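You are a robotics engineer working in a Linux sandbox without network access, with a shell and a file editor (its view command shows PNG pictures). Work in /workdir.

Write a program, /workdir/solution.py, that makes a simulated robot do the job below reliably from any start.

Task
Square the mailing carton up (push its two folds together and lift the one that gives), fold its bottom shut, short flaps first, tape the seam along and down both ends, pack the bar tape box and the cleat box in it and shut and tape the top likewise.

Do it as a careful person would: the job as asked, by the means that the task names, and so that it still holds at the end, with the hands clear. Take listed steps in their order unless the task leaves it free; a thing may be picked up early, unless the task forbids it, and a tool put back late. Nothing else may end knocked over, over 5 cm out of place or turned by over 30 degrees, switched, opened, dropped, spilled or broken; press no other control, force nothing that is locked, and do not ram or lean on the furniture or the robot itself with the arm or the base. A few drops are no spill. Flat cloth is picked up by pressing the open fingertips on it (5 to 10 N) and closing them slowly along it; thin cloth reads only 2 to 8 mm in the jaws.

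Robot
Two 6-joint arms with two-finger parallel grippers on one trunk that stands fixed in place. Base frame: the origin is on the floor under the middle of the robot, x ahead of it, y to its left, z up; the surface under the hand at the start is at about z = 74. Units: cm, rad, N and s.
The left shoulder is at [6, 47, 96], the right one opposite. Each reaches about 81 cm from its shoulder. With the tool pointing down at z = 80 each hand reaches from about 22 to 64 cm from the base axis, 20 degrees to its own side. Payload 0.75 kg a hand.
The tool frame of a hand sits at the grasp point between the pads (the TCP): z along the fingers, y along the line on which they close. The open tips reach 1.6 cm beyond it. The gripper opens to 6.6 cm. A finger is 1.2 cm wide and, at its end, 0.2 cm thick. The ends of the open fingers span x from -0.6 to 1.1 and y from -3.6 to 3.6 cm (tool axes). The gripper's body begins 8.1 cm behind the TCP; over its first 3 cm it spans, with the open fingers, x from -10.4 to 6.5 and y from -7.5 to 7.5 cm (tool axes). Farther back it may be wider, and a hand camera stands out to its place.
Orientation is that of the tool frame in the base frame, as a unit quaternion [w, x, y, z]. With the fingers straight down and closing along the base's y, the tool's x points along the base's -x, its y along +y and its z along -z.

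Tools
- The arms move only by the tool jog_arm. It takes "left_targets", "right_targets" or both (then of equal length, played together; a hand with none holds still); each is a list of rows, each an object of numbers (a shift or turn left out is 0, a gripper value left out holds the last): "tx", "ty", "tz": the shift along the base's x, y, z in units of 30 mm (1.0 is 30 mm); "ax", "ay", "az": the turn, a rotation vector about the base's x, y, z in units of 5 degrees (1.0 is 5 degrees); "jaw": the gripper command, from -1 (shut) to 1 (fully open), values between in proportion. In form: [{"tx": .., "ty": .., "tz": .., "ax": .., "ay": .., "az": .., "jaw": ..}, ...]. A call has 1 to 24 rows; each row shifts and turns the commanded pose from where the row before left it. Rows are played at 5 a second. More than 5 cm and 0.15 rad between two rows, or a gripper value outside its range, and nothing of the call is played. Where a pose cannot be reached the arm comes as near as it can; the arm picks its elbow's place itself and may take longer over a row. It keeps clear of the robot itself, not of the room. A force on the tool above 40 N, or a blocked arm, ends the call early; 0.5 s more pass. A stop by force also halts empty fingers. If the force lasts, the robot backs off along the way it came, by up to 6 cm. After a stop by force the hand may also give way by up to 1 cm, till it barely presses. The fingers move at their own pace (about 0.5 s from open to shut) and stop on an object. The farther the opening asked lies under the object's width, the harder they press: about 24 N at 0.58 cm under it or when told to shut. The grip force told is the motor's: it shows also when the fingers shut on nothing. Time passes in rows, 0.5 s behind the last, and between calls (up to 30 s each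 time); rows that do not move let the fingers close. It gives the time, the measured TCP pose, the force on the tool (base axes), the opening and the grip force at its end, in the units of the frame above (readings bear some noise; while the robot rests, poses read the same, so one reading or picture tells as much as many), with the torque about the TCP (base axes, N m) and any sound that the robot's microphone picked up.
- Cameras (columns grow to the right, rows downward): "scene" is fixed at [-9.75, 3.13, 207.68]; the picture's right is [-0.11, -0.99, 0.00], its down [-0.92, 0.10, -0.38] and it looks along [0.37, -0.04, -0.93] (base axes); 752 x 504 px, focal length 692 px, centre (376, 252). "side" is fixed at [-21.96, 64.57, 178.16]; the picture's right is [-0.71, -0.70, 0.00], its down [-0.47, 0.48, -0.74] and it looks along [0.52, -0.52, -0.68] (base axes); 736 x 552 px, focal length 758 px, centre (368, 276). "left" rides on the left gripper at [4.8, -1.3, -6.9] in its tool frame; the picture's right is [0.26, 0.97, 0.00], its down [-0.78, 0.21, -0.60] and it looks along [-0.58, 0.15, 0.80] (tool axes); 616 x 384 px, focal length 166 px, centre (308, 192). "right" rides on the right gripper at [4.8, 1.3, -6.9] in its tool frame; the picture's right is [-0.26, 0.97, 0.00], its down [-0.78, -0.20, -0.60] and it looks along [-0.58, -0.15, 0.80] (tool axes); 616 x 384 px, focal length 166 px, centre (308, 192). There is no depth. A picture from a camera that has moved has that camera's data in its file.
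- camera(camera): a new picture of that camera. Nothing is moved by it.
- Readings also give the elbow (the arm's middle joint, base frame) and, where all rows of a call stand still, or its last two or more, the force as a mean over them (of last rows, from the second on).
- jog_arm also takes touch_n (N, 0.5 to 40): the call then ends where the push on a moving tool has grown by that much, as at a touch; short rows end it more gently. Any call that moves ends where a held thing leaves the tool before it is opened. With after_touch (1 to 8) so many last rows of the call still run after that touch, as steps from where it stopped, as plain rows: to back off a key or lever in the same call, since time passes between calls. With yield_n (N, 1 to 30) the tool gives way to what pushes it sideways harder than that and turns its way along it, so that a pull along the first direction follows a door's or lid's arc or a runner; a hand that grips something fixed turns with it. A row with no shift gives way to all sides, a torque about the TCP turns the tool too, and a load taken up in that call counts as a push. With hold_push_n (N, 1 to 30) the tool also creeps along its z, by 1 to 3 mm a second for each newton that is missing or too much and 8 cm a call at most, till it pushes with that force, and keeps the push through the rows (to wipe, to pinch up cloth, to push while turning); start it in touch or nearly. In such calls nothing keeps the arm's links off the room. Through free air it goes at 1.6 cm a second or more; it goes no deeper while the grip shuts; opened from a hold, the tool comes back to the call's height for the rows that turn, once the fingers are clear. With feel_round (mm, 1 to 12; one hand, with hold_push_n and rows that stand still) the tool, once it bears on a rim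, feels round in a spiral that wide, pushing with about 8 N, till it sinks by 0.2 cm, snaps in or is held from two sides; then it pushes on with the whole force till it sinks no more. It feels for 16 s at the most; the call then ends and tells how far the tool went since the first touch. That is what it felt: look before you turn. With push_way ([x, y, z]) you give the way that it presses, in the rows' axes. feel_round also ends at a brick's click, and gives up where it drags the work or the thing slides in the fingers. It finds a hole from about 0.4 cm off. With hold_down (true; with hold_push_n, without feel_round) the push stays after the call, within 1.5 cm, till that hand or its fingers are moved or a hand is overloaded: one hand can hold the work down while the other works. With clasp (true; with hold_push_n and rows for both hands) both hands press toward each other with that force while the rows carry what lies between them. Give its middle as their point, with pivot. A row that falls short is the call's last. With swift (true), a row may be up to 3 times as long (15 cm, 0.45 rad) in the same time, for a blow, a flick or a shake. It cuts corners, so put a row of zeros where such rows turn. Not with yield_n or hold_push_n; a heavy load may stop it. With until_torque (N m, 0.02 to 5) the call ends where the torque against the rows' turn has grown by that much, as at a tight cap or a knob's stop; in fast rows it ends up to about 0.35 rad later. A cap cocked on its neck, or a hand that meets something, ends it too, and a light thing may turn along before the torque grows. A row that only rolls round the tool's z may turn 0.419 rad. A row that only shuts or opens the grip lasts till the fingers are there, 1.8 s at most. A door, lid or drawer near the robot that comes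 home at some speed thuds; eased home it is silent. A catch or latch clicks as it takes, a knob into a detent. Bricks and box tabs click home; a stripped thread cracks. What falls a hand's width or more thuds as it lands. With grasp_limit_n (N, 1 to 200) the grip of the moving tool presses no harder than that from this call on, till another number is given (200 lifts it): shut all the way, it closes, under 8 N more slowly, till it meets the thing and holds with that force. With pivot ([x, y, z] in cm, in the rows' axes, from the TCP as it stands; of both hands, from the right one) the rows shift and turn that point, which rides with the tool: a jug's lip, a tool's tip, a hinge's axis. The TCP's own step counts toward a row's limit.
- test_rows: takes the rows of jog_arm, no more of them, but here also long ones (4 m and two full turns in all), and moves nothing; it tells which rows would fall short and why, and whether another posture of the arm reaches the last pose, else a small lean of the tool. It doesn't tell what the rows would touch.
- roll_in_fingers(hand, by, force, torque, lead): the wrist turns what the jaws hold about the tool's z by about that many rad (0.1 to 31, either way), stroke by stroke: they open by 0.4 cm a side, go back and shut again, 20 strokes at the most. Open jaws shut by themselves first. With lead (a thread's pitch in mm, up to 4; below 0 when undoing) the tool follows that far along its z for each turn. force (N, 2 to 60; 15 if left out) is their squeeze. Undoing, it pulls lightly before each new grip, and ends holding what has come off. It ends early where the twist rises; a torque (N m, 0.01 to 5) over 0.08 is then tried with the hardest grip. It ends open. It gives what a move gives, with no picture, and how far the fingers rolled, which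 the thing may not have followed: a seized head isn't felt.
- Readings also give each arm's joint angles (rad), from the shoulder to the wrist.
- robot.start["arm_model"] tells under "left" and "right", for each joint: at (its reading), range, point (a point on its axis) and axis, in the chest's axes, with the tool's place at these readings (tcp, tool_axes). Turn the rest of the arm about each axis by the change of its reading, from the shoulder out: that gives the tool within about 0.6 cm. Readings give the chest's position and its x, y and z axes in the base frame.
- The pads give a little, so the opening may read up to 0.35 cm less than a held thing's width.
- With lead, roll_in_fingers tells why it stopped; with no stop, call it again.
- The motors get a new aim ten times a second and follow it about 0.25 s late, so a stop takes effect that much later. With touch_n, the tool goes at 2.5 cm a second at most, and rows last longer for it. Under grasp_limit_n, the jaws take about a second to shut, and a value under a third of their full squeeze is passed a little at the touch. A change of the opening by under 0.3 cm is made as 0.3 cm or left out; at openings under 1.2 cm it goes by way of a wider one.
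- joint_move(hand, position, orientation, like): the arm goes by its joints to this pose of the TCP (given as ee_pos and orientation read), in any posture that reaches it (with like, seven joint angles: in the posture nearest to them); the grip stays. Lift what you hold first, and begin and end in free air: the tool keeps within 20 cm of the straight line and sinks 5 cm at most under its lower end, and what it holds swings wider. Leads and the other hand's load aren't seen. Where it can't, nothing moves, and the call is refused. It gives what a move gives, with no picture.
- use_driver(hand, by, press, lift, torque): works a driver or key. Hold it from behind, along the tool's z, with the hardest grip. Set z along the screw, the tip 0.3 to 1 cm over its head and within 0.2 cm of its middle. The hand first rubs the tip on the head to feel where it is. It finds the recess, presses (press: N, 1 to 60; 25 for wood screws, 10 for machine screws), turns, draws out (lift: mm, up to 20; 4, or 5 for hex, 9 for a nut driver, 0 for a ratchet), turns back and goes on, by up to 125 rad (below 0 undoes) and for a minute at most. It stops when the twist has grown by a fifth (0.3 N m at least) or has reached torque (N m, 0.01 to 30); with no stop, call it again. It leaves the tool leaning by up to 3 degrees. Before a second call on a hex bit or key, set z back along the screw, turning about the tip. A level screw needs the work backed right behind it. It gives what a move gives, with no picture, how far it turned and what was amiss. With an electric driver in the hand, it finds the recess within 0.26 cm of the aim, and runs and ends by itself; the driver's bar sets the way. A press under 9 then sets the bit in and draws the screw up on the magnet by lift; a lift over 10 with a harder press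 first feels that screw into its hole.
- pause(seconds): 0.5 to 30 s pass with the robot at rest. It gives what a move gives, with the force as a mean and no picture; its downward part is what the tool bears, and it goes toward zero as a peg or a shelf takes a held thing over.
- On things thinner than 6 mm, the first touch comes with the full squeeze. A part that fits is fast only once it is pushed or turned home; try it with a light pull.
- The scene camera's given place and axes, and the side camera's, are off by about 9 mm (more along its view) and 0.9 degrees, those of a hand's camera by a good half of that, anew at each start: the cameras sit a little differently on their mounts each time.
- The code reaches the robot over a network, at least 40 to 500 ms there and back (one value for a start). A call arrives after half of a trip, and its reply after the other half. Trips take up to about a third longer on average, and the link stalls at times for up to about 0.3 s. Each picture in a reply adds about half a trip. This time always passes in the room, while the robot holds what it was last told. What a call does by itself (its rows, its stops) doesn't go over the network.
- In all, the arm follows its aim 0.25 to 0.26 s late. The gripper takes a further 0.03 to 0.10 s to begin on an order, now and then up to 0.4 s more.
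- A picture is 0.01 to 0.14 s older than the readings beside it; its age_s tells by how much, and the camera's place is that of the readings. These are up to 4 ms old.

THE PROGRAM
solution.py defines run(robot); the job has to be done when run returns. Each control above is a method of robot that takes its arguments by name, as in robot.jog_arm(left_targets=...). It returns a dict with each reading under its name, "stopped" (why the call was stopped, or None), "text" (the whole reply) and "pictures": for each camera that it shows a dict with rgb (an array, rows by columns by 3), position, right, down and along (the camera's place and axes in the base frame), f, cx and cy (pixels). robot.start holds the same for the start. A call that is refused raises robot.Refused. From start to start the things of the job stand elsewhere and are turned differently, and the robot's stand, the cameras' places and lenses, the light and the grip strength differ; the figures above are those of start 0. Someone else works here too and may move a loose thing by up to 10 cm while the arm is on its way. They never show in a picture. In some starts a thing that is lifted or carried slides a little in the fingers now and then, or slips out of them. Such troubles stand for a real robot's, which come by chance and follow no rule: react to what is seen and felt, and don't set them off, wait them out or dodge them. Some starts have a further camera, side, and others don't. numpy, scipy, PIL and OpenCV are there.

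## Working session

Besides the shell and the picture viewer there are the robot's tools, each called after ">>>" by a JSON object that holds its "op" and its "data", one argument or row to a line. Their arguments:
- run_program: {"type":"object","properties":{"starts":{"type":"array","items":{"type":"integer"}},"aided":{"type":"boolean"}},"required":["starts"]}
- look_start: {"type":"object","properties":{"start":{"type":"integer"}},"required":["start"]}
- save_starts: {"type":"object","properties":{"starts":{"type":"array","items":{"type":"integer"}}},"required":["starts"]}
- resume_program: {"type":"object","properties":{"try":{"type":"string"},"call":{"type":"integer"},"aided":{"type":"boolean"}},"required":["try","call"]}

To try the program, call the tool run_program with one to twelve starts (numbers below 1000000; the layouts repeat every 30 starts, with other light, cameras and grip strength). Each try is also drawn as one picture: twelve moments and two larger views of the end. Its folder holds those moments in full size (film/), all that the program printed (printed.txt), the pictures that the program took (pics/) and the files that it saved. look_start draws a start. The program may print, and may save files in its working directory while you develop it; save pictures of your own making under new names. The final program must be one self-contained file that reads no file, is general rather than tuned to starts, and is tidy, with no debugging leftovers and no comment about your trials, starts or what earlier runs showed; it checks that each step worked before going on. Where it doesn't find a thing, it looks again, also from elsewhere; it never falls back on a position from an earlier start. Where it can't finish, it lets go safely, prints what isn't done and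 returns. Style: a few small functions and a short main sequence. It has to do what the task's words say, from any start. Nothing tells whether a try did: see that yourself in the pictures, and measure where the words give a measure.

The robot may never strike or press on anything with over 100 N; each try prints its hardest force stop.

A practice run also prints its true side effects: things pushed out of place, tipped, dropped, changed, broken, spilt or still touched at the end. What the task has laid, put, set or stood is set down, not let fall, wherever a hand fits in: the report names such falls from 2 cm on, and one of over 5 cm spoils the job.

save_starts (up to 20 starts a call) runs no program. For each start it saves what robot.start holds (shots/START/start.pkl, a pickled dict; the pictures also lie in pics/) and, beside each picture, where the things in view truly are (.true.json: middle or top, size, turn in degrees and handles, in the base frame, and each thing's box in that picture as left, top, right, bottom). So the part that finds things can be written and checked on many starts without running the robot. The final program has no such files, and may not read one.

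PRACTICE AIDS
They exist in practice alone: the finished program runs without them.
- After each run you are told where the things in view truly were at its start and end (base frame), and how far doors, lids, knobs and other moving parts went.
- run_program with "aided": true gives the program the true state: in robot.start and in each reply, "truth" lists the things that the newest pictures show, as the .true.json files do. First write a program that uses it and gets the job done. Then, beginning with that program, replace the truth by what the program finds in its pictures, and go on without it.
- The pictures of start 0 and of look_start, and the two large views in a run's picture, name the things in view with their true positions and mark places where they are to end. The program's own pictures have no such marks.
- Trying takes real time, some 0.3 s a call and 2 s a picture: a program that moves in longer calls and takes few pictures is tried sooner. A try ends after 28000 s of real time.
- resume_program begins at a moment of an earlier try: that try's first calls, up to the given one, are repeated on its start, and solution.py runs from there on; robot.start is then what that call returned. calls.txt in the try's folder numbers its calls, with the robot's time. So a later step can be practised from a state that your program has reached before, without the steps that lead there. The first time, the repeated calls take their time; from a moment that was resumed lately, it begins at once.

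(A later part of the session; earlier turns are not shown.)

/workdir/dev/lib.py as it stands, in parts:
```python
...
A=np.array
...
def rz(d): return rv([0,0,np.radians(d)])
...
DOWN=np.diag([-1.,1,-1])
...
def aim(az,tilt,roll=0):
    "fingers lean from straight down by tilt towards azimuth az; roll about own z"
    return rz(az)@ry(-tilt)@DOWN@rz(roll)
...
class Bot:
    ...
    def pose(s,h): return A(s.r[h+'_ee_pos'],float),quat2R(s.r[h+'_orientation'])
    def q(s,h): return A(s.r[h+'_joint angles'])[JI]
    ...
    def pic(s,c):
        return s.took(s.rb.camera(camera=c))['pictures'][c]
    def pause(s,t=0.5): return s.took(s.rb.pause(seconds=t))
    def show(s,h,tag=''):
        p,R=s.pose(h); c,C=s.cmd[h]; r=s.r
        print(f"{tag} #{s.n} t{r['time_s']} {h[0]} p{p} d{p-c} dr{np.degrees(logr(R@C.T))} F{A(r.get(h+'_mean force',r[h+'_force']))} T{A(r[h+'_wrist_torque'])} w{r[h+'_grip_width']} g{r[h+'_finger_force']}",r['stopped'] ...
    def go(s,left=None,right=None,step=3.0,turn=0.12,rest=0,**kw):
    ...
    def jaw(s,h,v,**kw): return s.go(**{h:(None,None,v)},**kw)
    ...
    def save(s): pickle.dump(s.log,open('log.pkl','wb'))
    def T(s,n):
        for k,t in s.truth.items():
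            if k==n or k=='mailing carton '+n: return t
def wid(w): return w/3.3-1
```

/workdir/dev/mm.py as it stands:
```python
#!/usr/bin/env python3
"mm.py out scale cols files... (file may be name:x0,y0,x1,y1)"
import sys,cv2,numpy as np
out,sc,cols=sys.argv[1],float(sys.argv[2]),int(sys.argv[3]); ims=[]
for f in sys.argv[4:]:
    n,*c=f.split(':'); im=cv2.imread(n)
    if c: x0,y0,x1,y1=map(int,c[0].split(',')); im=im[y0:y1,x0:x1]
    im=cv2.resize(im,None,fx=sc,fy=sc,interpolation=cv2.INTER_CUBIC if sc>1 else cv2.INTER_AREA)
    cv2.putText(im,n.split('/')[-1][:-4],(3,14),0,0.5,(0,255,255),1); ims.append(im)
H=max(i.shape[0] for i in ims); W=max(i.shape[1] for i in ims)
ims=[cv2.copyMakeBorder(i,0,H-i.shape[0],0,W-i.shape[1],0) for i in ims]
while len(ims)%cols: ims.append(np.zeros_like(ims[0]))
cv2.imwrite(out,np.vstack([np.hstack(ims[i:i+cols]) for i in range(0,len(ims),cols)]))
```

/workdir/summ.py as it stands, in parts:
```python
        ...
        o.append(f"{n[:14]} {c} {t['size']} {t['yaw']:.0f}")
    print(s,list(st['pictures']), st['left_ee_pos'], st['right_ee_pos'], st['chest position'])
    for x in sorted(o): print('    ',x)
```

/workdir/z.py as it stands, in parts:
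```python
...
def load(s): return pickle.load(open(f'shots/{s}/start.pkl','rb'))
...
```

View /workdir/m.png

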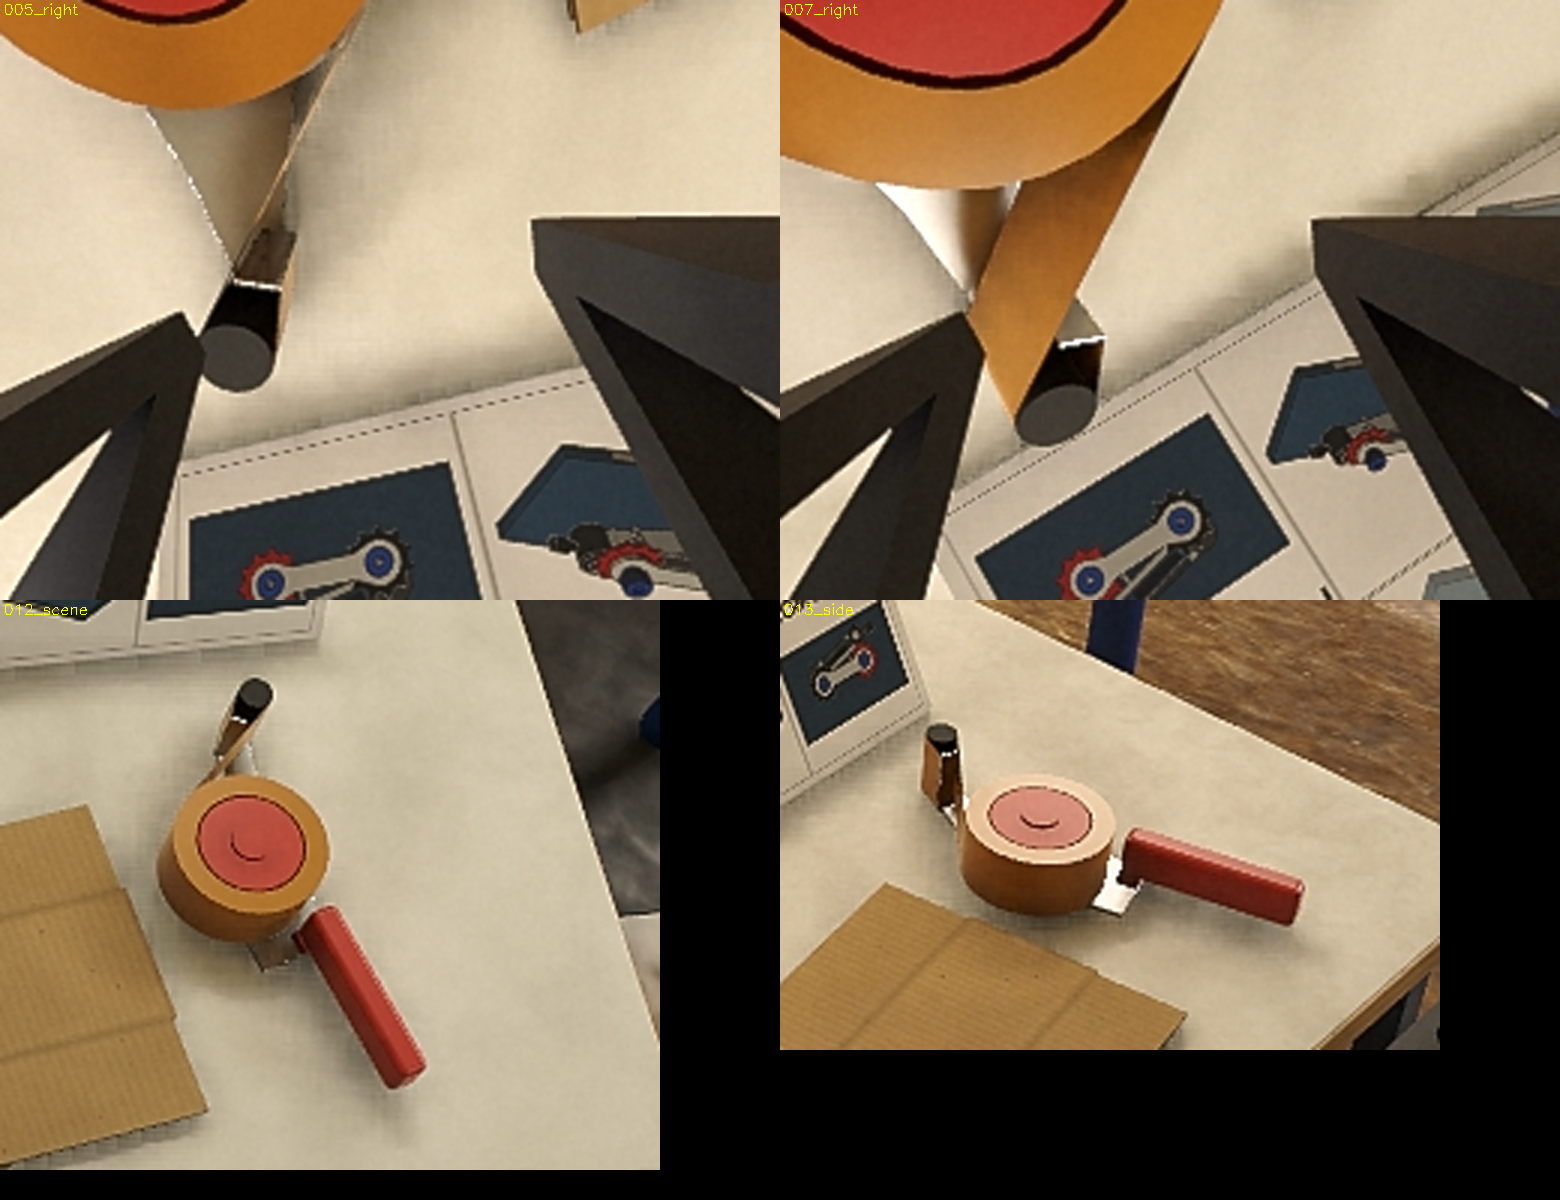

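View /workdir/runs/004_start0/film.png

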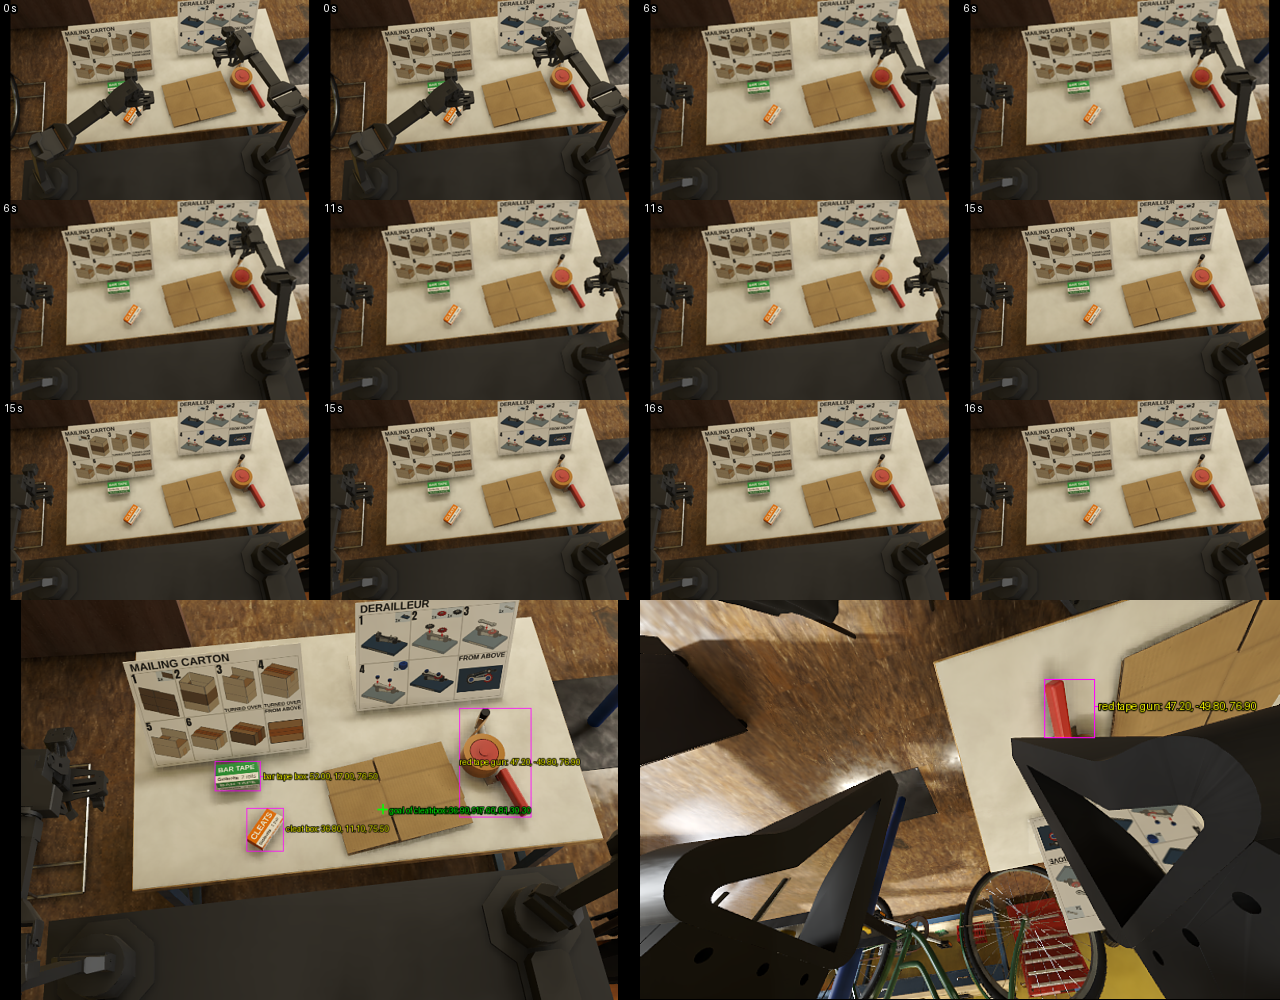

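```bash
cd /workdir; cat > dev/vis.py <<'E'
import numpy as np, cv2, json
from lib import *
def loadpic(f):
    d=json.load(open(f[:-4]+'.json')); d={k:(A(v,float) if isinstance(v,list) else v) for k,v in d.items()}
    d['rgb']=cv2.imread(f)[...,::-1].copy(); return d
def proj(c,P):
    d=A(P,float)-c['position']; z=d@c['along']
    return np.stack([c['cx']+c['f']*(d@c['right'])/z,c['cy']+c['f']*(d@c['down'])/z],-1)
def ray(c,uv):
    uv=A(uv,float); return c['along']+((uv[...,:1]-c['cx'])*c['right']+(uv[...,1:]-c['cy'])*c['down'])/c['f']
def hit(c,uv,z):
    d=ray(c,uv); return c['position']+d*((z-c['position'][2])/d[...,2:])
def ortho(c,o,R,xr,yr,s,grid=True):
    X,Y=np.meshgrid(np.arange(*xr,1/s),np.arange(yr[1],yr[0],-1/s))
    uv=proj(c,o+X[...,None]*R[:,0]+Y[...,None]*R[:,1]).astype('f4')-0.5
    im=cv2.remap(c['rgb'],uv[...,0],uv[...,1],cv2.INTER_CUBIC)
    if grid:
        for x in range(int(np.ceil(xr[0])),int(xr[1])+1):
            for y in range(int(np.ceil(yr[0])),int(yr[1])+1):
                big=x%5==0 and y%5==0; p=(int((x-xr[0])*s),int((yr[1]-y)*s))
                cv2.circle(im,p,2 if big else 1,(0,0,255),-1)
                if big: cv2.putText(im,f'{x},{y}',p,0,0.4,(0,0,255),1)
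    return im
def out(ims,cols=1,f='/workdir/m.png'):
    H=max(i.shape[0] for i in ims); W=max(i.shape[1] for i in ims)
    ims=[cv2.copyMakeBorder(i,0,H-i.shape[0],0,W-i.shape[1],0) for i in ims]
    while len(ims)%cols: ims.append(np.zeros_like(ims[0]))
    cv2.imwrite(f,np.vstack([np.hstack(ims[i:i+cols]) for i in range(0,len(ims),cols)])[...,::-1])
E
cd dev; python3 -c "
from vis import *
d='../runs/004_start0/pics/'
ims=[ortho(loadpic(d+f),A([47.2,-49.8,z]),rz(15),(-17,18),(-8,8),28) for f,z in (('012_scene.png',79.4),('002_right.png',79.4),('005_right.png',79.4))]
out(ims)
print(rz(-15)@(A([38.6,-53.9,76.9])-[47.2,-49.8,76.9]))
"
```

```text
[-9.37 -1.73  0.  ]
```

View /workdir/m.png

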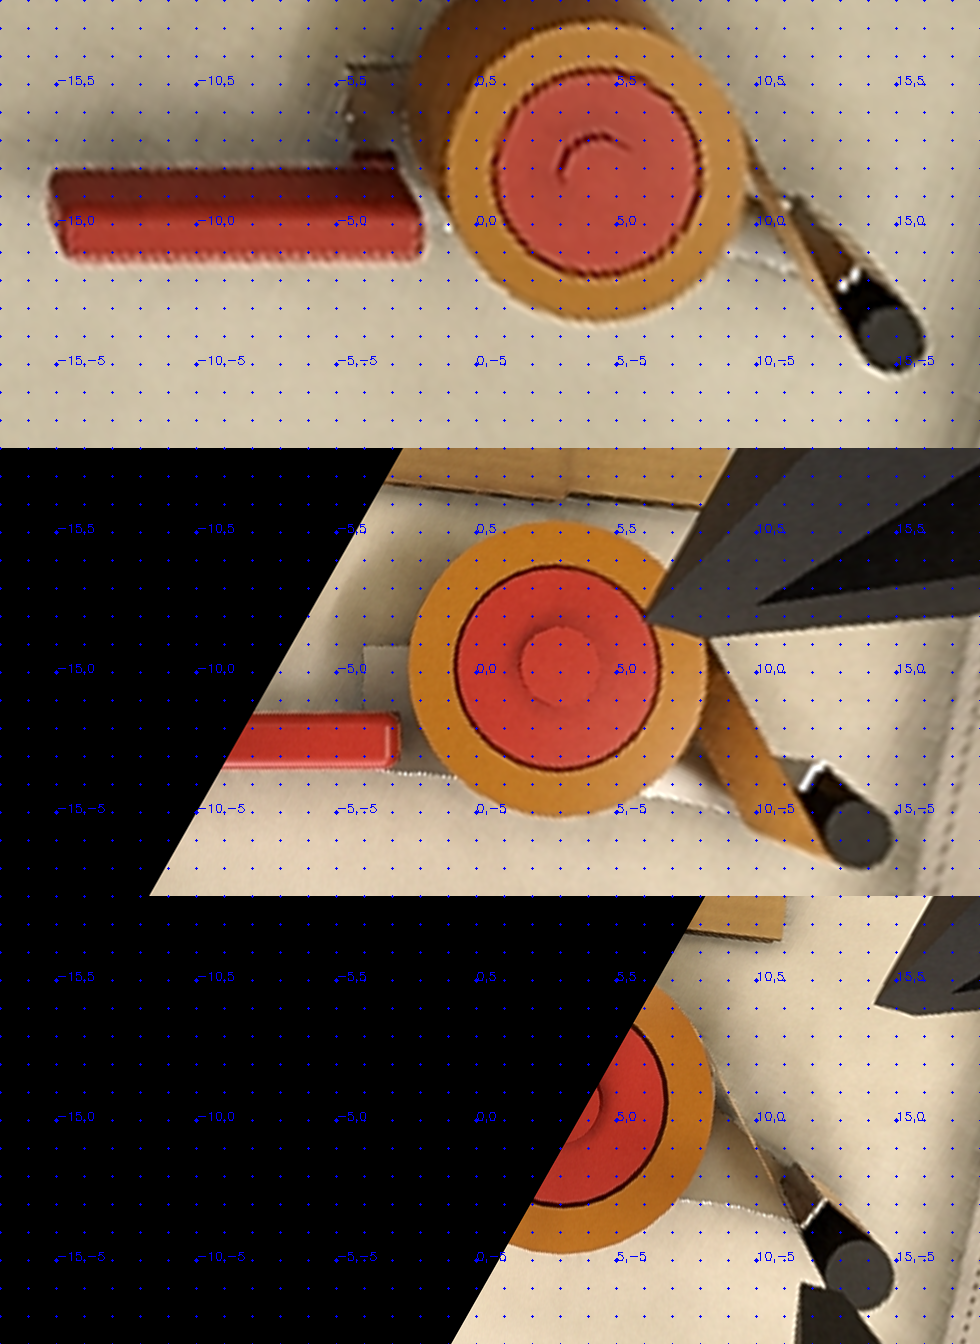

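```bash
cd /workdir
cat >> dev/lib.py <<'E'
def snap(b,c,name):
    import cv2,json
    p=b.pic(c); cv2.imwrite(f'{name}.png',p['rgb'][...,::-1])
    json.dump({k:(v.tolist() if hasattr(v,'tolist') else v) for k,v in p.items() if k!='rgb'},open(f'{name}.json','w')); return p
def gun_show(b,tag=''):
    g=b.T('red tape gun'); p,R=b.pose('right'); c=A(g['centre']); h=A(g['handles'][0])
    print('   gun',tag,c,g['yaw'],g['tilt'],g['foot_top_z'],'in tool: c',R.T@(c-p),'h',R.T@(h-p),'dir',R.T@(c-h))
E
cat > solution.py <<'E'
import sys; sys.path.insert(0,'/workdir/dev')
from lib import *
def run(robot):
    b=Bot(robot)
    g=b.T('red tape gun'); c=A(g['centre']); G=rz(g['yaw'])
    gp=A([-5,-1.73,-0.6]); p=c+G@gp; R=G@DOWN
    b.go(left=([35,45,105],DOWN),right=(p+[0,0,10],R,wid(5)))
    b.go(right=(p,R),step=1.5); b.show('right'); gun_show(b)
    b.jaw('right',-1,rest=3); b.show('right'); gun_show(b); snap(b,'right','a_r')
    b.go(right=(p+[0,0,8],R),step=1.,rest=2); b.show('right'); gun_show(b)
    b.pause(3); b.show('right'); gun_show(b); snap(b,'right','b_r');snap(b,'side','b_s')
    b.go(right=(p+[0,10,25],R),step=2); b.show('right'); gun_show(b)
    def Gm(u): # gun z = -y base, gun direction u up
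        return np.column_stack([[1,0,0],[0,0,1],[0,-1,0]])@rz(90-u)
    roller=A([14.15,-5.05,0])
    def at(P,u): return (A(P)+Gm(u)@(gp-roller),Gm(u)@DOWN)
    b.go(right=at([50,-28,86],150),step=2,rest=2); b.show('right'); gun_show(b); print(b.q('right'))
    snap(b,'side','c_s'); snap(b,'right','c_r')
    for z in (80,78,77,76.5,76,75.5,75):
        b.go(right=at([50,-28,z],150),step=1,rest=2); b.show('right',z); gun_show(b)
    snap(b,'side','d_s')
    for x in (47,44,41,38):
        b.go(right=at([x,-28,75],150),step=0.6,rest=2); b.show('right',x); gun_show(b); print(b.T('mailing carton')['centre'])
    snap(b,'side','e_s'); snap(b,'scene','e_c')
    b.go(right=at([38,-28,82],150),step=0.6,rest=2); b.show('right',x); gun_show(b); print(b.T('mailing carton')['centre'])
    snap(b,'side','f_s'); snap(b,'scene','f_c')
    b.save()
E
```

```text
(no output)
```

>>> {"op": "run_program", "data": {
  "starts": [0],
  "aided": true
}}

```text
start 0: the program ran to its end; ended at 52 s after 29 calls; force stops 0; side effects: mail gun is still touched; picture: runs/005_start0/film.png
truly, at the start (base frame, cm): mailing carton middle [41.3, -16.9, 74.2], turned -82.0 degrees; bar tape box middle [52.0, 17.0, 76.5], turned -90.0 degrees; mailing carton inside top [36.9, -17.6, 81.3], turned -82.0 degrees; cleat box middle [36.8, 11.1, 75.5], turned -38.0 degrees; mailing carton back wall middle [43.4, -30.7, 75.1], turned to 178.0 degrees (shut 90.0, open 0.0); mailing carton back top flap middle [52.0, -29.5, 75.1], turned to 0.0 degrees (shut 90.0, open 0.0); mailing carton back bottom flap middle [34.9, -32.0, 75.1], turned to 0.0 degrees (shut 90.0, open 0.0); red tape gun middle [47.2, -49.8, 76.9], turned 15.0 degrees; mailing carton front top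 flap middle [49.9, -15.6, 74.2], turned to 0.0 degrees (shut 90.0, open 0.0); mailing carton left wall middle [40.9, -13.9, 74.8], turned to 2.0 degrees (shut 90.0, open 0.0); mailing carton left top flap middle [49.1, -12.7, 74.8], turned to 0.0 degrees (shut 90.0, open 0.0); mailing carton front bottom flap middle [32.8, -18.2, 74.2], turned to 0.0 degrees (shut 90.0, open 0.0); mailing carton left bottom flap middle [32.8, -15.1, 74.8], turned to 0.0 degrees (shut 90.0, open 0.0); derailleur leaflet middle [78.9, -38.0, 87.3], turned -90.0 degrees
truly, at the end (base frame, cm): mailing carton middle [41.3, -16.9, 74.2], turned -82.0 degrees; bar tape box middle [52.0, 17.0, 76.5], turned -90.0 degrees; mailing carton inside top [36.9, -17.6, 81.3], turned -82.0 degrees; cleat box middle [36.8, 11.1, 75.5], turned -38.0 degrees; red tape gun middle [36.0, -24.2, 97.6], turned 58.0 degrees; mailing carton back bottom flap middle [34.9, -32.0, 75.1], turned to 0.0 degrees (shut 90.0, open 0.0); mailing carton back wall middle [43.4, -30.7, 75.1], turned to 178.0 degrees (shut 90.0, open 0.0); mailing carton front bottom flap middle [32.8, -18.2, 74.2], turned to 0.0 degrees (shut 90.0, open 0.0); mailing carton left bottom flap middle [32.8, -15.1, 74.8], turned to 0.0 degrees (shut 90.0, open 0.0); mailing carton left wall middle [40.9, -13.9, 74.8], turned to 2.0 degrees (shut 90.0, open 0.0); mailing carton back top flap middle [52.0, -29.5, 75.1], turned to 0.0 degrees (shut 90.0, open 0.0); mailing carton front top flap middle [49.9, -15.6, 74.2], turned to 0.0 degrees (shut 90.0, open 0.0); mailing carton left top flap middle [49.1, -12.7, 74.8], turned to 0.0 degrees (shut 90.0, open 0.0)
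truly, parts that move: mailing carton back wall turns from 90 (shut) to 0 (open) degrees: 178 at the start, 178 to 178 on the way, 178 at the end; mailing carton back top flap turns from 90 (shut) to 0 (open) degrees: 0 at the start, 0 to 0 on the way, 0 at the end; mailing carton back bottom flap turns from 90 (shut) to 0 (open) degrees: 0 at the start, 0 to 0 on the way, 0 at the end; mailing carton front top flap turns from 90 (shut) to 0 (open) degrees: 0 at the start, 0 to 0 on the way, 0 at the end; mailing carton left wall turns from 90 (shut) to 0 (open) degrees: 2 at the start, 2 to 2 on the way, 2 at the end; mailing carton left top flap turns from 90 (shut) to 0 (open) degrees: 0 at the start, 0 to 0 on the way, 0 at the end; mailing carton front bottom flap turns from 90 (shut) to 0 (open) degrees: 0 at the start, 0 to 0 on the way, 0 at the end; mailing carton left bottom flap turns from 90 (shut) to 0 (open) degrees: 0 at the start, 0 to 0 on the way, 0 at the end
31.8 r p[ 43.12 -27.58  94.77] d[-0.18 -0.18  0.03] dr[-2.03  1.69 -0.6 ] F[ 0.94 -0.5  -0.37] T[-0.2   0.27  0.13] w2.17 g23.9  
   gun  [ 48.1 -24.5  92.6] 58.0 125 [77.8, 107.4] in tool: c [-4.16  3.38  3.21] h [ 2.8   1.18 -2.93] dir [-6.96  2.2   6.14]
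76 #17 t33.2 r p[ 43.1  -27.58  94.27] d[-0.2  -0.18  0.03] dr[-2.03  1.69 -0.6 ] F[ 0.64 -0.29 -0.95] T[-0.18  0.3   0.15] w2.17 g24.3  
   gun  [ 48.  -24.5  92.1] 58.0 125 [77.2, 106.9] in tool: c [-4.12  3.31  3.2 ] h [ 2.71  1.15 -2.93] dir [-6.83  2.16  6.13]
75.5 #18 t34.7 r p[ 43.06 -27.57  93.83] d[-0.24 -0.17  0.09] dr[-2.    1.58 -0.71] F[ 0.9  -0.43 -0.3 ] T[-0.22  0.25  0.15] w2.17 g24.5  
   gun  [ 48.  -24.5  91.6] 58.0 125 [76.8, 106.5] in tool: c [-4.2   3.3   3.21] h [ 2.77  1.13 -2.94] dir [-6.96  2.18  6.15]
75 #19 t36.1 r p[ 43.02 -27.56  93.15] d[-0.28 -0.16 -0.09] dr[-1.96  2.09 -0.64] F[-2.22 -1.15 -0.91] T[-0.22  0.33  0.17] w2.17 g24.0  
   gun  [ 47.9 -24.5  90.9] 58.0 125 [76.1, 105.7] in tool: c [-4.16  3.28  3.19] h [ 2.74  1.13 -2.95] dir [-6.9   2.16  6.13]
47 #21 t38.9 r p[ 40.2  -27.5   92.54] d[-0.1 -0.1 -0.7] dr[-1.79  2.93 -0.84] F[  6.99  -0.32 -10.65] T[-0.19  0.25  0.08] w2.17 g23.3  
   gun  [ 45.2 -24.5  90.2] 58.0 125 [75.3, 105.1] in tool: c [-4.25  3.39  3.14] h [ 2.72  1.21 -2.9 ] dir [-6.97  2.19  6.04]
[41.3, -16.9, 74.2]
44 #22 t41.2 r p[ 37.16 -27.44  92.68] d[-0.14 -0.04 -0.56] dr[-1.78  2.75 -0.66] F[  6.34  -1.   -10.74] T[-0.16  0.27  0.15] w2.17 g24.1  
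   gun  [ 42.2 -24.4  90.3] 58.0 125 [75.4, 105.2] in tool: c [-4.32  3.41  3.17] h [ 2.67  1.23 -2.85] dir [-6.99  2.18  6.02]
[41.3, -16.9, 74.2]
41 #23 t43.5 r p[ 34.19 -27.39  92.97] d[-0.11  0.01 -0.27] dr[-1.81  2.64 -0.54] F[  5.74  -0.29 -11.05] T[-0.17  0.3   0.09] w2.17 g24.2  
   gun  [ 39.3 -24.3  90.6] 58.0 125 [75.7, 105.4] in tool: c [-4.35  3.47  3.21] h [ 2.69  1.21 -2.81] dir [-7.04  2.27  6.02]
[41.3, -16.9, 74.2]
38 #24 t45.8 r p[ 31.14 -27.35  93.07] d[-0.16  0.05 -0.17] dr[-1.74  2.46 -0.59] F[  5.11  -0.32 -10.38] T[-0.13  0.3   0.14] w2.17 g24.4  
   gun  [ 36.3 -24.2  90.6] 58.0 125 [75.7, 105.5] in tool: c [-4.47  3.45  3.27] h [ 2.58  1.22 -2.74] dir [-7.05  2.24  6.01]
[41.3, -16.9, 74.2]
38 #27 t50.6 r p[ 31.03 -27.31  99.81] d[-0.27  0.09 -0.43] dr[-1.9   2.68 -0.87] F[ -0.49   0.7  -10.41] T[-0.29  0.11 -0.18] w2.17 g24.3  
   gun  [ 36.  -24.2  97.5] 58.0 125 [82.7, 112.4] in tool: c [-4.22  3.36  3.26] h [ 2.75  1.21 -2.8 ] dir [-6.97  2.16  6.05]
[41.3, -16.9, 74.2]
```

```bash
cd /workdir/runs/005_start0; head -16 printed.txt; ../../dev/mm.py /workdir/m.png 1.5 2 b_s.png:300,50,700,350 e_s.png:300,50,700,350 b_r.png  f_c.png:330,80,730,380
```

```text
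 #2 t5.7 r p[ 42.78 -52.61  77.04] d[-0.04  0.16  0.74] dr[ 0.79 -0.71 -0.05] F[ 1.6 -0.3  3.6] T[-0.05  0.09 -0.02] w4.99 g0.1  
   gun  [ 47.2 -49.8  76.9] 15.0 0 [74.0, 79.8] in tool: c [-4.99  1.57  0.23] h [ 4.37 -0.17  0.07] dir [-9.37  1.74  0.16]
 #3 t7.5 r p[ 42.79 -52.64  76.98] d[-0.03  0.13  0.68] dr[ 0.69 -0.83  0.06] F[2.24 0.07 4.87] T[-0.21  0.19 -0.07] w2.2 g24.4  
   gun  [ 47.2 -49.7  76.9] 15.0 0 [74.0, 79.8] in tool: c [-5.02  1.69  0.18] h [ 4.35 -0.03  0.01] dir [-9.37  1.72  0.17]
 #5 t11.0 r p[ 41.72 -52.45  83.44] d[-1.1   0.32 -0.86] dr[1.06 1.64 0.4 ] F[ 0.1   0.9  -9.02] T[-0.11  0.05  0.04] w2.17 g24.0  
   gun  [ 46.2 -49.4  81.7] 16.0 19 [73.7, 89.7] in tool: c [-5.17  1.71  1.67] h [ 3.77  0.07 -1.07] dir [-8.94  1.63  2.74]
 #6 t14.8 r p[ 41.84 -52.51  83.58] d[-0.98  0.26 -0.72] dr[1.07 1.53 0.4 ] F[ 0.39  0.37 -8.69] T[-0.13  0.07 -0.01] w2.17 g23.9  
   gun  [ 46.3 -49.4  81.8] 16.0 19 [73.7, 89.9] in tool: c [-5.16  1.77  1.72] h [ 3.79  0.04 -1.04] dir [-8.96  1.73  2.76]
 #9 t18.8 r p[ 42.58 -42.92 100.13] d[-0.24 -0.15 -1.17] dr[ 0.31  2.01 -0.05] F[ 1.1 -0.7 -9.5] T[-0.11  0.12  0.08] w2.17 g24.0  
   gun  [ 46.1 -39.8  96.2] 18.0 44 [83.2, 109.2] in tool: c [-4.33  2.05  3.82] h [ 2.65  0.02 -2.29] dir [-6.98  2.03  6.11]
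 #10 t23.5 r p[ 43.43 -27.59 103.79] d[ 0.13 -0.19 -0.45] dr[-2.15  1.98 -0.81] F[ 4.11 -1.29 -3.8 ] T[-0.25  0.15  0.2 ] w2.17 g24.1  
   gun  [ 48.1 -24.5 101.7] 59.0 125 [86.9, 116.5] in tool: c [-3.91  3.16  3.23] h [ 2.96  1.02 -3.04] dir [-6.88  2.14  6.27]
[-0.01  0.27  1.98  1.54  1.55  0.41]
80 #13 t27.0 r p[ 43.23 -27.58  98.17] d[-0.07 -0.18 -0.07] dr[-2.11  1.69 -0.74] F[ 0.91 -1.1  -0.46] T[-0.24  0.27  0.17] w2.17 g24.3  
   gun  [ 48.1 -24.5  96. ] 58.0 125 [81.2, 110.8] in tool: c [-4.1   3.28  3.22] h [ 2.84  1.09 -3.04] dir [-6.94  2.19  6.26]
78 #14 t28.7 r p[ 43.18 -27.57  96.2 ] d[-0.12 -0.17 -0.04] dr[-1.93  1.62 -0.76] F[ 0.41 -1.11 -0.57] T[-0.16  0.31  0.17] w2.17 g24.0  
```

View /workdir/m.png

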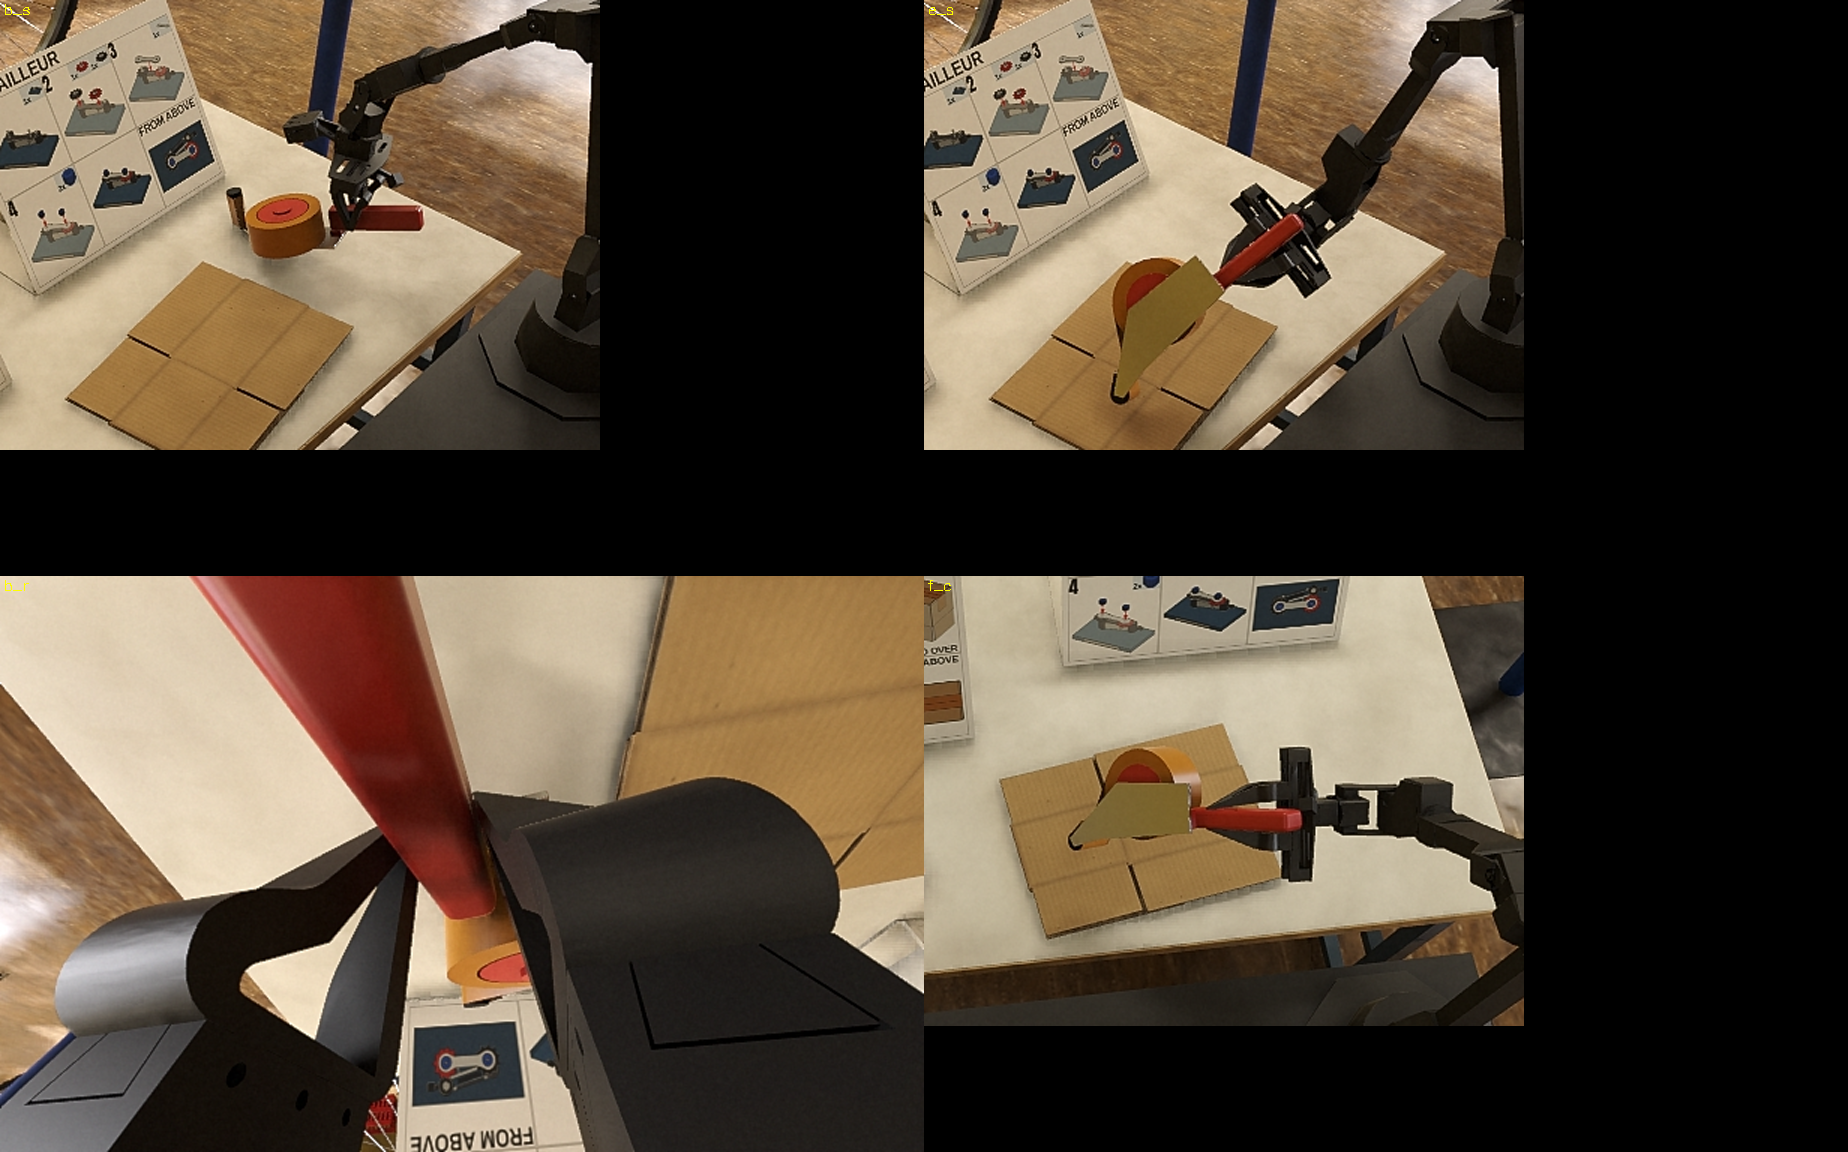

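```bash
cd /workdir; cat >> dev/lib.py <<'E'
def gun_show(b,tag=''):
    g=b.T('red tape gun'); p,R=b.pose('right'); c=A(g['centre']); h=A(g['handles'][0]); d=R.T@(c-h)
    print('   gun',tag,c,g['yaw'],g['tilt'],g['foot_top_z'],'h_tool',R.T@(h-p),'beta %.0f side %.0f'%(np.degrees(np.arctan2(-d[0],d[2])),np.degrees(np.arcsin(d[1]/np.linalg.norm(d)))-10.5))
E
cat > solution.py <<'E'
import sys; sys.path.insert(0,'/workdir/dev')
from lib import *
def run(robot):
    b=Bot(robot)
    g=b.T('red tape gun'); c=A(g['centre']); G=rz(g['yaw'])
    gp=A([-10,-1.73,-1.2]); p=c+G@gp; R=G@DOWN
    b.go(left=([35,45,105],DOWN),right=(p+[0,0,10],R,wid(5)))
    b.go(right=(p,R),step=1.5); b.show('right'); gun_show(b)
    b.jaw('right',-1,rest=3); b.show('right'); gun_show(b)
    for a in (20,40,60,75):
        t=np.radians(a)
        b.go(right=(p+G@[12*(1-np.cos(t)),0,25*np.sin(t)],R),step=1.5,rest=2); b.show('right',a); gun_show(b)
    snap(b,'right','a_r');snap(b,'side','a_s')
    b.go(right=([48,-45,107],R),step=1.5,rest=2); b.show('right'); gun_show(b)
    for t in (15,30,45,60,75,90):
        b.go(right=(None,G@aim(0,t)),rest=2); b.show('right',t); gun_show(b)
    snap(b,'right','b_r');snap(b,'side','b_s')
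    b.go(right=(None,G@aim(0,0)),rest=2); b.show('right',t); gun_show(b)
    snap(b,'right','c_r');snap(b,'side','c_s')
    b.save()
E
```

```text
(no output)
```

>>> {"op": "run_program", "data": {
  "starts": [0],
  "aided": true
}}

```text
start 0: the program ran to its end; ended at 38 s after 21 calls; force stops 0; side effects: mail gun is still touched; picture: runs/006_start0/film.png
truly, at the start (base frame, cm): mailing carton middle [41.3, -16.9, 74.2], turned -82.0 degrees; bar tape box middle [52.0, 17.0, 76.5], turned -90.0 degrees; mailing carton inside top [36.9, -17.6, 81.3], turned -82.0 degrees; cleat box middle [36.8, 11.1, 75.5], turned -38.0 degrees; mailing carton back wall middle [43.4, -30.7, 75.1], turned to 178.0 degrees (shut 90.0, open 0.0); mailing carton back top flap middle [52.0, -29.5, 75.1], turned to 0.0 degrees (shut 90.0, open 0.0); mailing carton back bottom flap middle [34.9, -32.0, 75.1], turned to 0.0 degrees (shut 90.0, open 0.0); red tape gun middle [47.2, -49.8, 76.9], turned 15.0 degrees; mailing carton front top flap middle [49.9, -15.6, 74.2], turned to 0.0 degrees (shut 90.0, open 0.0); mailing carton left wall middle [40.9, -13.9, 74.8], turned to 2.0 degrees (shut 90.0, open 0.0); mailing carton left top flap middle [49.1, -12.7, 74.8], turned to 0.0 degrees (shut 90.0, open 0.0); mailing carton front bottom flap middle [32.8, -18.2, 74.2], turned to 0.0 degrees (shut 90.0, open 0.0); mailing carton left bottom flap middle [32.8, -15.1, 74.8], turned to 0.0 degrees (shut 90.0, open 0.0); derailleur leaflet middle [78.9, -38.0, 87.3], turned -90.0 degrees
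truly, at the end (base frame, cm): mailing carton middle [41.3, -16.9, 74.2], turned -82.0 degrees; bar tape box middle [52.0, 17.0, 76.5], turned -90.0 degrees; mailing carton inside top [36.9, -17.6, 81.3], turned -82.0 degrees; cleat box middle [36.8, 11.1, 75.5], turned -38.0 degrees; red tape gun middle [44.4, -43.6, 95.6], turned -171.0 degrees; mailing carton back wall middle [43.4, -30.7, 75.1], turned to 178.0 degrees (shut 90.0, open 0.0); mailing carton back top flap middle [52.0, -29.5, 75.1], turned to 0.0 degrees (shut 90.0, open 0.0); mailing carton back bottom flap middle [34.9, -32.0, 75.1], turned to 0.0 degrees (shut 90.0, open 0.0); derailleur leaflet middle [78.9, -38.0, 87.3], turned -90.0 degrees; mailing carton front top flap middle [49.9, -15.6, 74.2], turned to 0.0 degrees (shut 90.0, open 0.0); mailing carton front bottom flap middle [32.8, -18.2, 74.2], turned to 0.0 degrees (shut 90.0, open 0.0)
truly, parts that move: mailing carton back wall turns from 90 (shut) to 0 (open) degrees: 178 at the start, 178 to 178 on the way, 178 at the end; mailing carton back top flap turns from 90 (shut) to 0 (open) degrees: 0 at the start, 0 to 0 on the way, 0 at the end; mailing carton back bottom flap turns from 90 (shut) to 0 (open) degrees: 0 at the start, 0 to 0 on the way, 0 at the end; mailing carton front top flap turns from 90 (shut) to 0 (open) degrees: 0 at the start, 0 to 0 on the way, 0 at the end; mailing carton left wall turns from 90 (shut) to 0 (open) degrees: 2 at the start, 2 to 2 on the way, 2 at the end; mailing carton left top flap turns from 90 (shut) to 0 (open) degrees: 0 at the start, 0 to 0 on the way, 0 at the end; mailing carton front bottom flap turns from 90 (shut) to 0 (open) degrees: 0 at the start, 0 to 0 on the way, 0 at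 the end; mailing carton left bottom flap turns from 90 (shut) to 0 (open) degrees: 0 at the start, 0 to 0 on the way, 0 at the end
.12 -53.28  91.04] d[-0.58  0.05 -0.73] dr[ 1.28  1.67 -0.17] F[ 0.27 -0.67 -7.69] T[-0.15  0.08  0.11] w2.17 g23.9  
   gun  [ 48.2 -48.9  85.3] 17.0 37 [73.5, 97.1] h_tool [-1.37  0.13  0.31] beta 56 side 1
60 #6 t14.8 r p[ 43.34 -52.61  97.21] d[-0.44 -0.1  -0.14] dr[ 0.93  0.82 -0.18] F[-8.18  0.77 -5.14] T[-0.15  0.03  0.08] w2.17 g23.5  
   gun  [ 48.8 -48.6  88.3] 21.0 59 [73.3, 103.3] h_tool [-1.58  0.2   1.  ] beta 31 side 2
75 #7 t16.7 r p[ 46.15 -51.97  99.49] d[-0.43 -0.21 -0.36] dr[ 0.92  0.93 -0.18] F[-9.11  0.52 -5.89] T[-0.17  0.04  0.07] w2.17 g23.8  
   gun  [ 49.7 -48.4  89.3] 26.0 72 [73.5, 105.2] h_tool [-1.56  0.15  1.38] beta 18 side 3
 #10 t20.6 r p[ 47.88 -45.32 106.68] d[-0.12 -0.32 -0.32] dr[ 0.68  1.01 -0.07] F[-10.38  -0.69  -9.01] T[-0.12 -0.01  0.08] w2.17 g24.0  
   gun  [ 49.5 -42.3  95.9] 44.0 84 [79.9, 111.8] h_tool [-1.34  0.16  1.66] beta 7 side 3
15 #11 t22.4 r p[ 48.25 -44.93 106.05] d[ 0.25  0.07 -0.95] dr[0.4  1.84 0.4 ] F[10.9   0.85 -1.16] T[-0.21  0.2   0.01] w2.17 g23.8  
   gun  [ 49.9 -42.   95.1] 49.0 85 [79.3, 111.0] h_tool [-1.19  0.07  2.08] beta -9 side 3
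30 #12 t24.3 r p[ 48.16 -44.87 106.1 ] d[ 0.16  0.13 -0.9 ] dr[0.36 1.89 0.52] F[ 9.91  0.96 -0.93] T[-0.23  0.31  0.  ] w2.17 g24.1  
   gun  [ 51.2 -41.8  95.5] 29.0 79 [79.6, 111.4] h_tool [-1.07  0.01  2.28] beta -18 side 2
45 #13 t26.2 r p[ 48.08 -44.8  106.  ] d[ 0.08  0.2  -1.  ] dr[0.25 2.01 0.9 ] F[ 9.08  0.54 -1.92] T[-0.23  0.3   0.05] w2.17 g24.1  
   gun  [ 51.5 -41.8  95.5] 28.0 79 [79.7, 111.4] h_tool [-0.7  -0.15  2.57] beta -32 side 1
60 #14 t28.0 r p[ 48.11 -44.65 106.09] d[ 0.11  0.35 -0.91] dr[0.24 1.36 1.3 ] F[ 9.03  0.35 -2.22] T[-0.19  0.22  0.08] w2.17 g23.7  
   gun  [ 51.7 -41.9  95.9] 26.0 80 [80.1, 111.7] h_tool [-0.41 -0.4   2.77] beta -49 side 1
75 #15 t29.9 r p[ 48.1  -44.83 106.69] d[ 0.1   0.17 -0.31] dr[-0.11  0.41  0.75] F[ 2.52  0.65 -0.46] T[-0.25  0.24 -0.1 ] w2.17 g24.1  
   gun  [ 51.4 -42.9  96.7] 22.0 84 [81.1, 112.4] h_tool [-0.07 -0.85  2.86] beta -69 side 0
90 #16 t31.8 r p[ 48.09 -44.64 106.82] d[ 0.09  0.36 -0.18] dr[-0.34  0.69  0.69] F[0.35 0.51 0.5 ] T[-0.37  0.34 -0.13] w2.2 g23.6  
   gun  [ 52.3 -43.1  97.4] 15.0 80 [81.8, 113.0] h_tool [ 0.19 -1.38  2.85] beta -79 side 0
90 #19 t37.0 r p[ 47.95 -45.12 106.73] d[-0.05 -0.12 -0.27] dr[ 0.62  0.54 -0.18] F[-9.64 -1.61 -8.65] T[-0.04 -0.3   0.09] w2.17 g24.1  
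   gun  [ 44.3 -43.6  95.6] -171.0 114 [80.1, 111.2] h_tool [-0.75  0.21  2.63] beta -24 side 2
```

```bash
cd /workdir/runs/; cd $(ls | tail -1); head -12 printed.txt; ../../dev/mm.py /workdir/m.png 1 3 a_s.png:250,0,736,384 b_s.png:250,0,736,384 c_s.png:250,0,736,384 a_r.png b_r.png c_r.png
```

```text
 #2 t5.7 r p[ 38.02 -53.99  76.4 ] d[0.03 0.07 0.7 ] dr[ 0.67 -0.72 -0.3 ] F[2.2 0.  3.1] T[-0.05  0.09 -0.03] w4.99 g0.1  
   gun  [ 47.2 -49.8  76.9] 15.0 0 [74.0, 79.8] h_tool [-0.59 -0.06 -0.49] beta 89 side 0
 #3 t7.5 r p[ 37.99 -53.95  76.34] d[0.   0.11 0.64] dr[ 0.69 -0.83  0.06] F[ 2.55 -0.21  3.8 ] T[0.06 0.1  0.17] w2.17 g24.0  
   gun  [ 47.2 -49.8  76.9] 15.0 0 [74.0, 79.8] h_tool [-0.61 -0.11 -0.55] beta 89 side -0
20 #4 t10.0 r p[ 37.76 -53.82  83.7 ] d[-0.93  0.05 -0.55] dr[ 1.41  1.57 -0.18] F[ 0.05 -0.39 -7.72] T[-0.14  0.05 -0.02] w2.17 g24.1  
   gun  [ 47.  -49.5  81.3] 15.0 17 [73.7, 88.9] h_tool [-1.08  0.05 -0.22] beta 75 side -0
40 #5 t12.5 r p[ 40.12 -53.28  91.04] d[-0.58  0.05 -0.73] dr[ 1.28  1.67 -0.17] F[ 0.27 -0.67 -7.69] T[-0.15  0.08  0.11] w2.17 g23.9  
   gun  [ 48.2 -48.9  85.3] 17.0 37 [73.5, 97.1] h_tool [-1.37  0.13  0.31] beta 56 side 1
60 #6 t14.8 r p[ 43.34 -52.61  97.21] d[-0.44 -0.1  -0.14] dr[ 0.93  0.82 -0.18] F[-8.18  0.77 -5.14] T[-0.15  0.03  0.08] w2.17 g23.5  
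   gun  [ 48.8 -48.6  88.3] 21.0 59 [73.3, 103.3] h_tool [-1.58  0.2   1.  ] beta 31 side 2
75 #7 t16.7 r p[ 46.15 -51.97  99.49] d[-0.43 -0.21 -0.36] dr[ 0.92  0.93 -0.18] F[-9.11  0.52 -5.89] T[-0.17  0.04  0.07] w2.17 g23.8  
   gun  [ 49.7 -48.4  89.3] 26.0 72 [73.5, 105.2] h_tool [-1.56  0.15  1.38] beta 18 side 3
```

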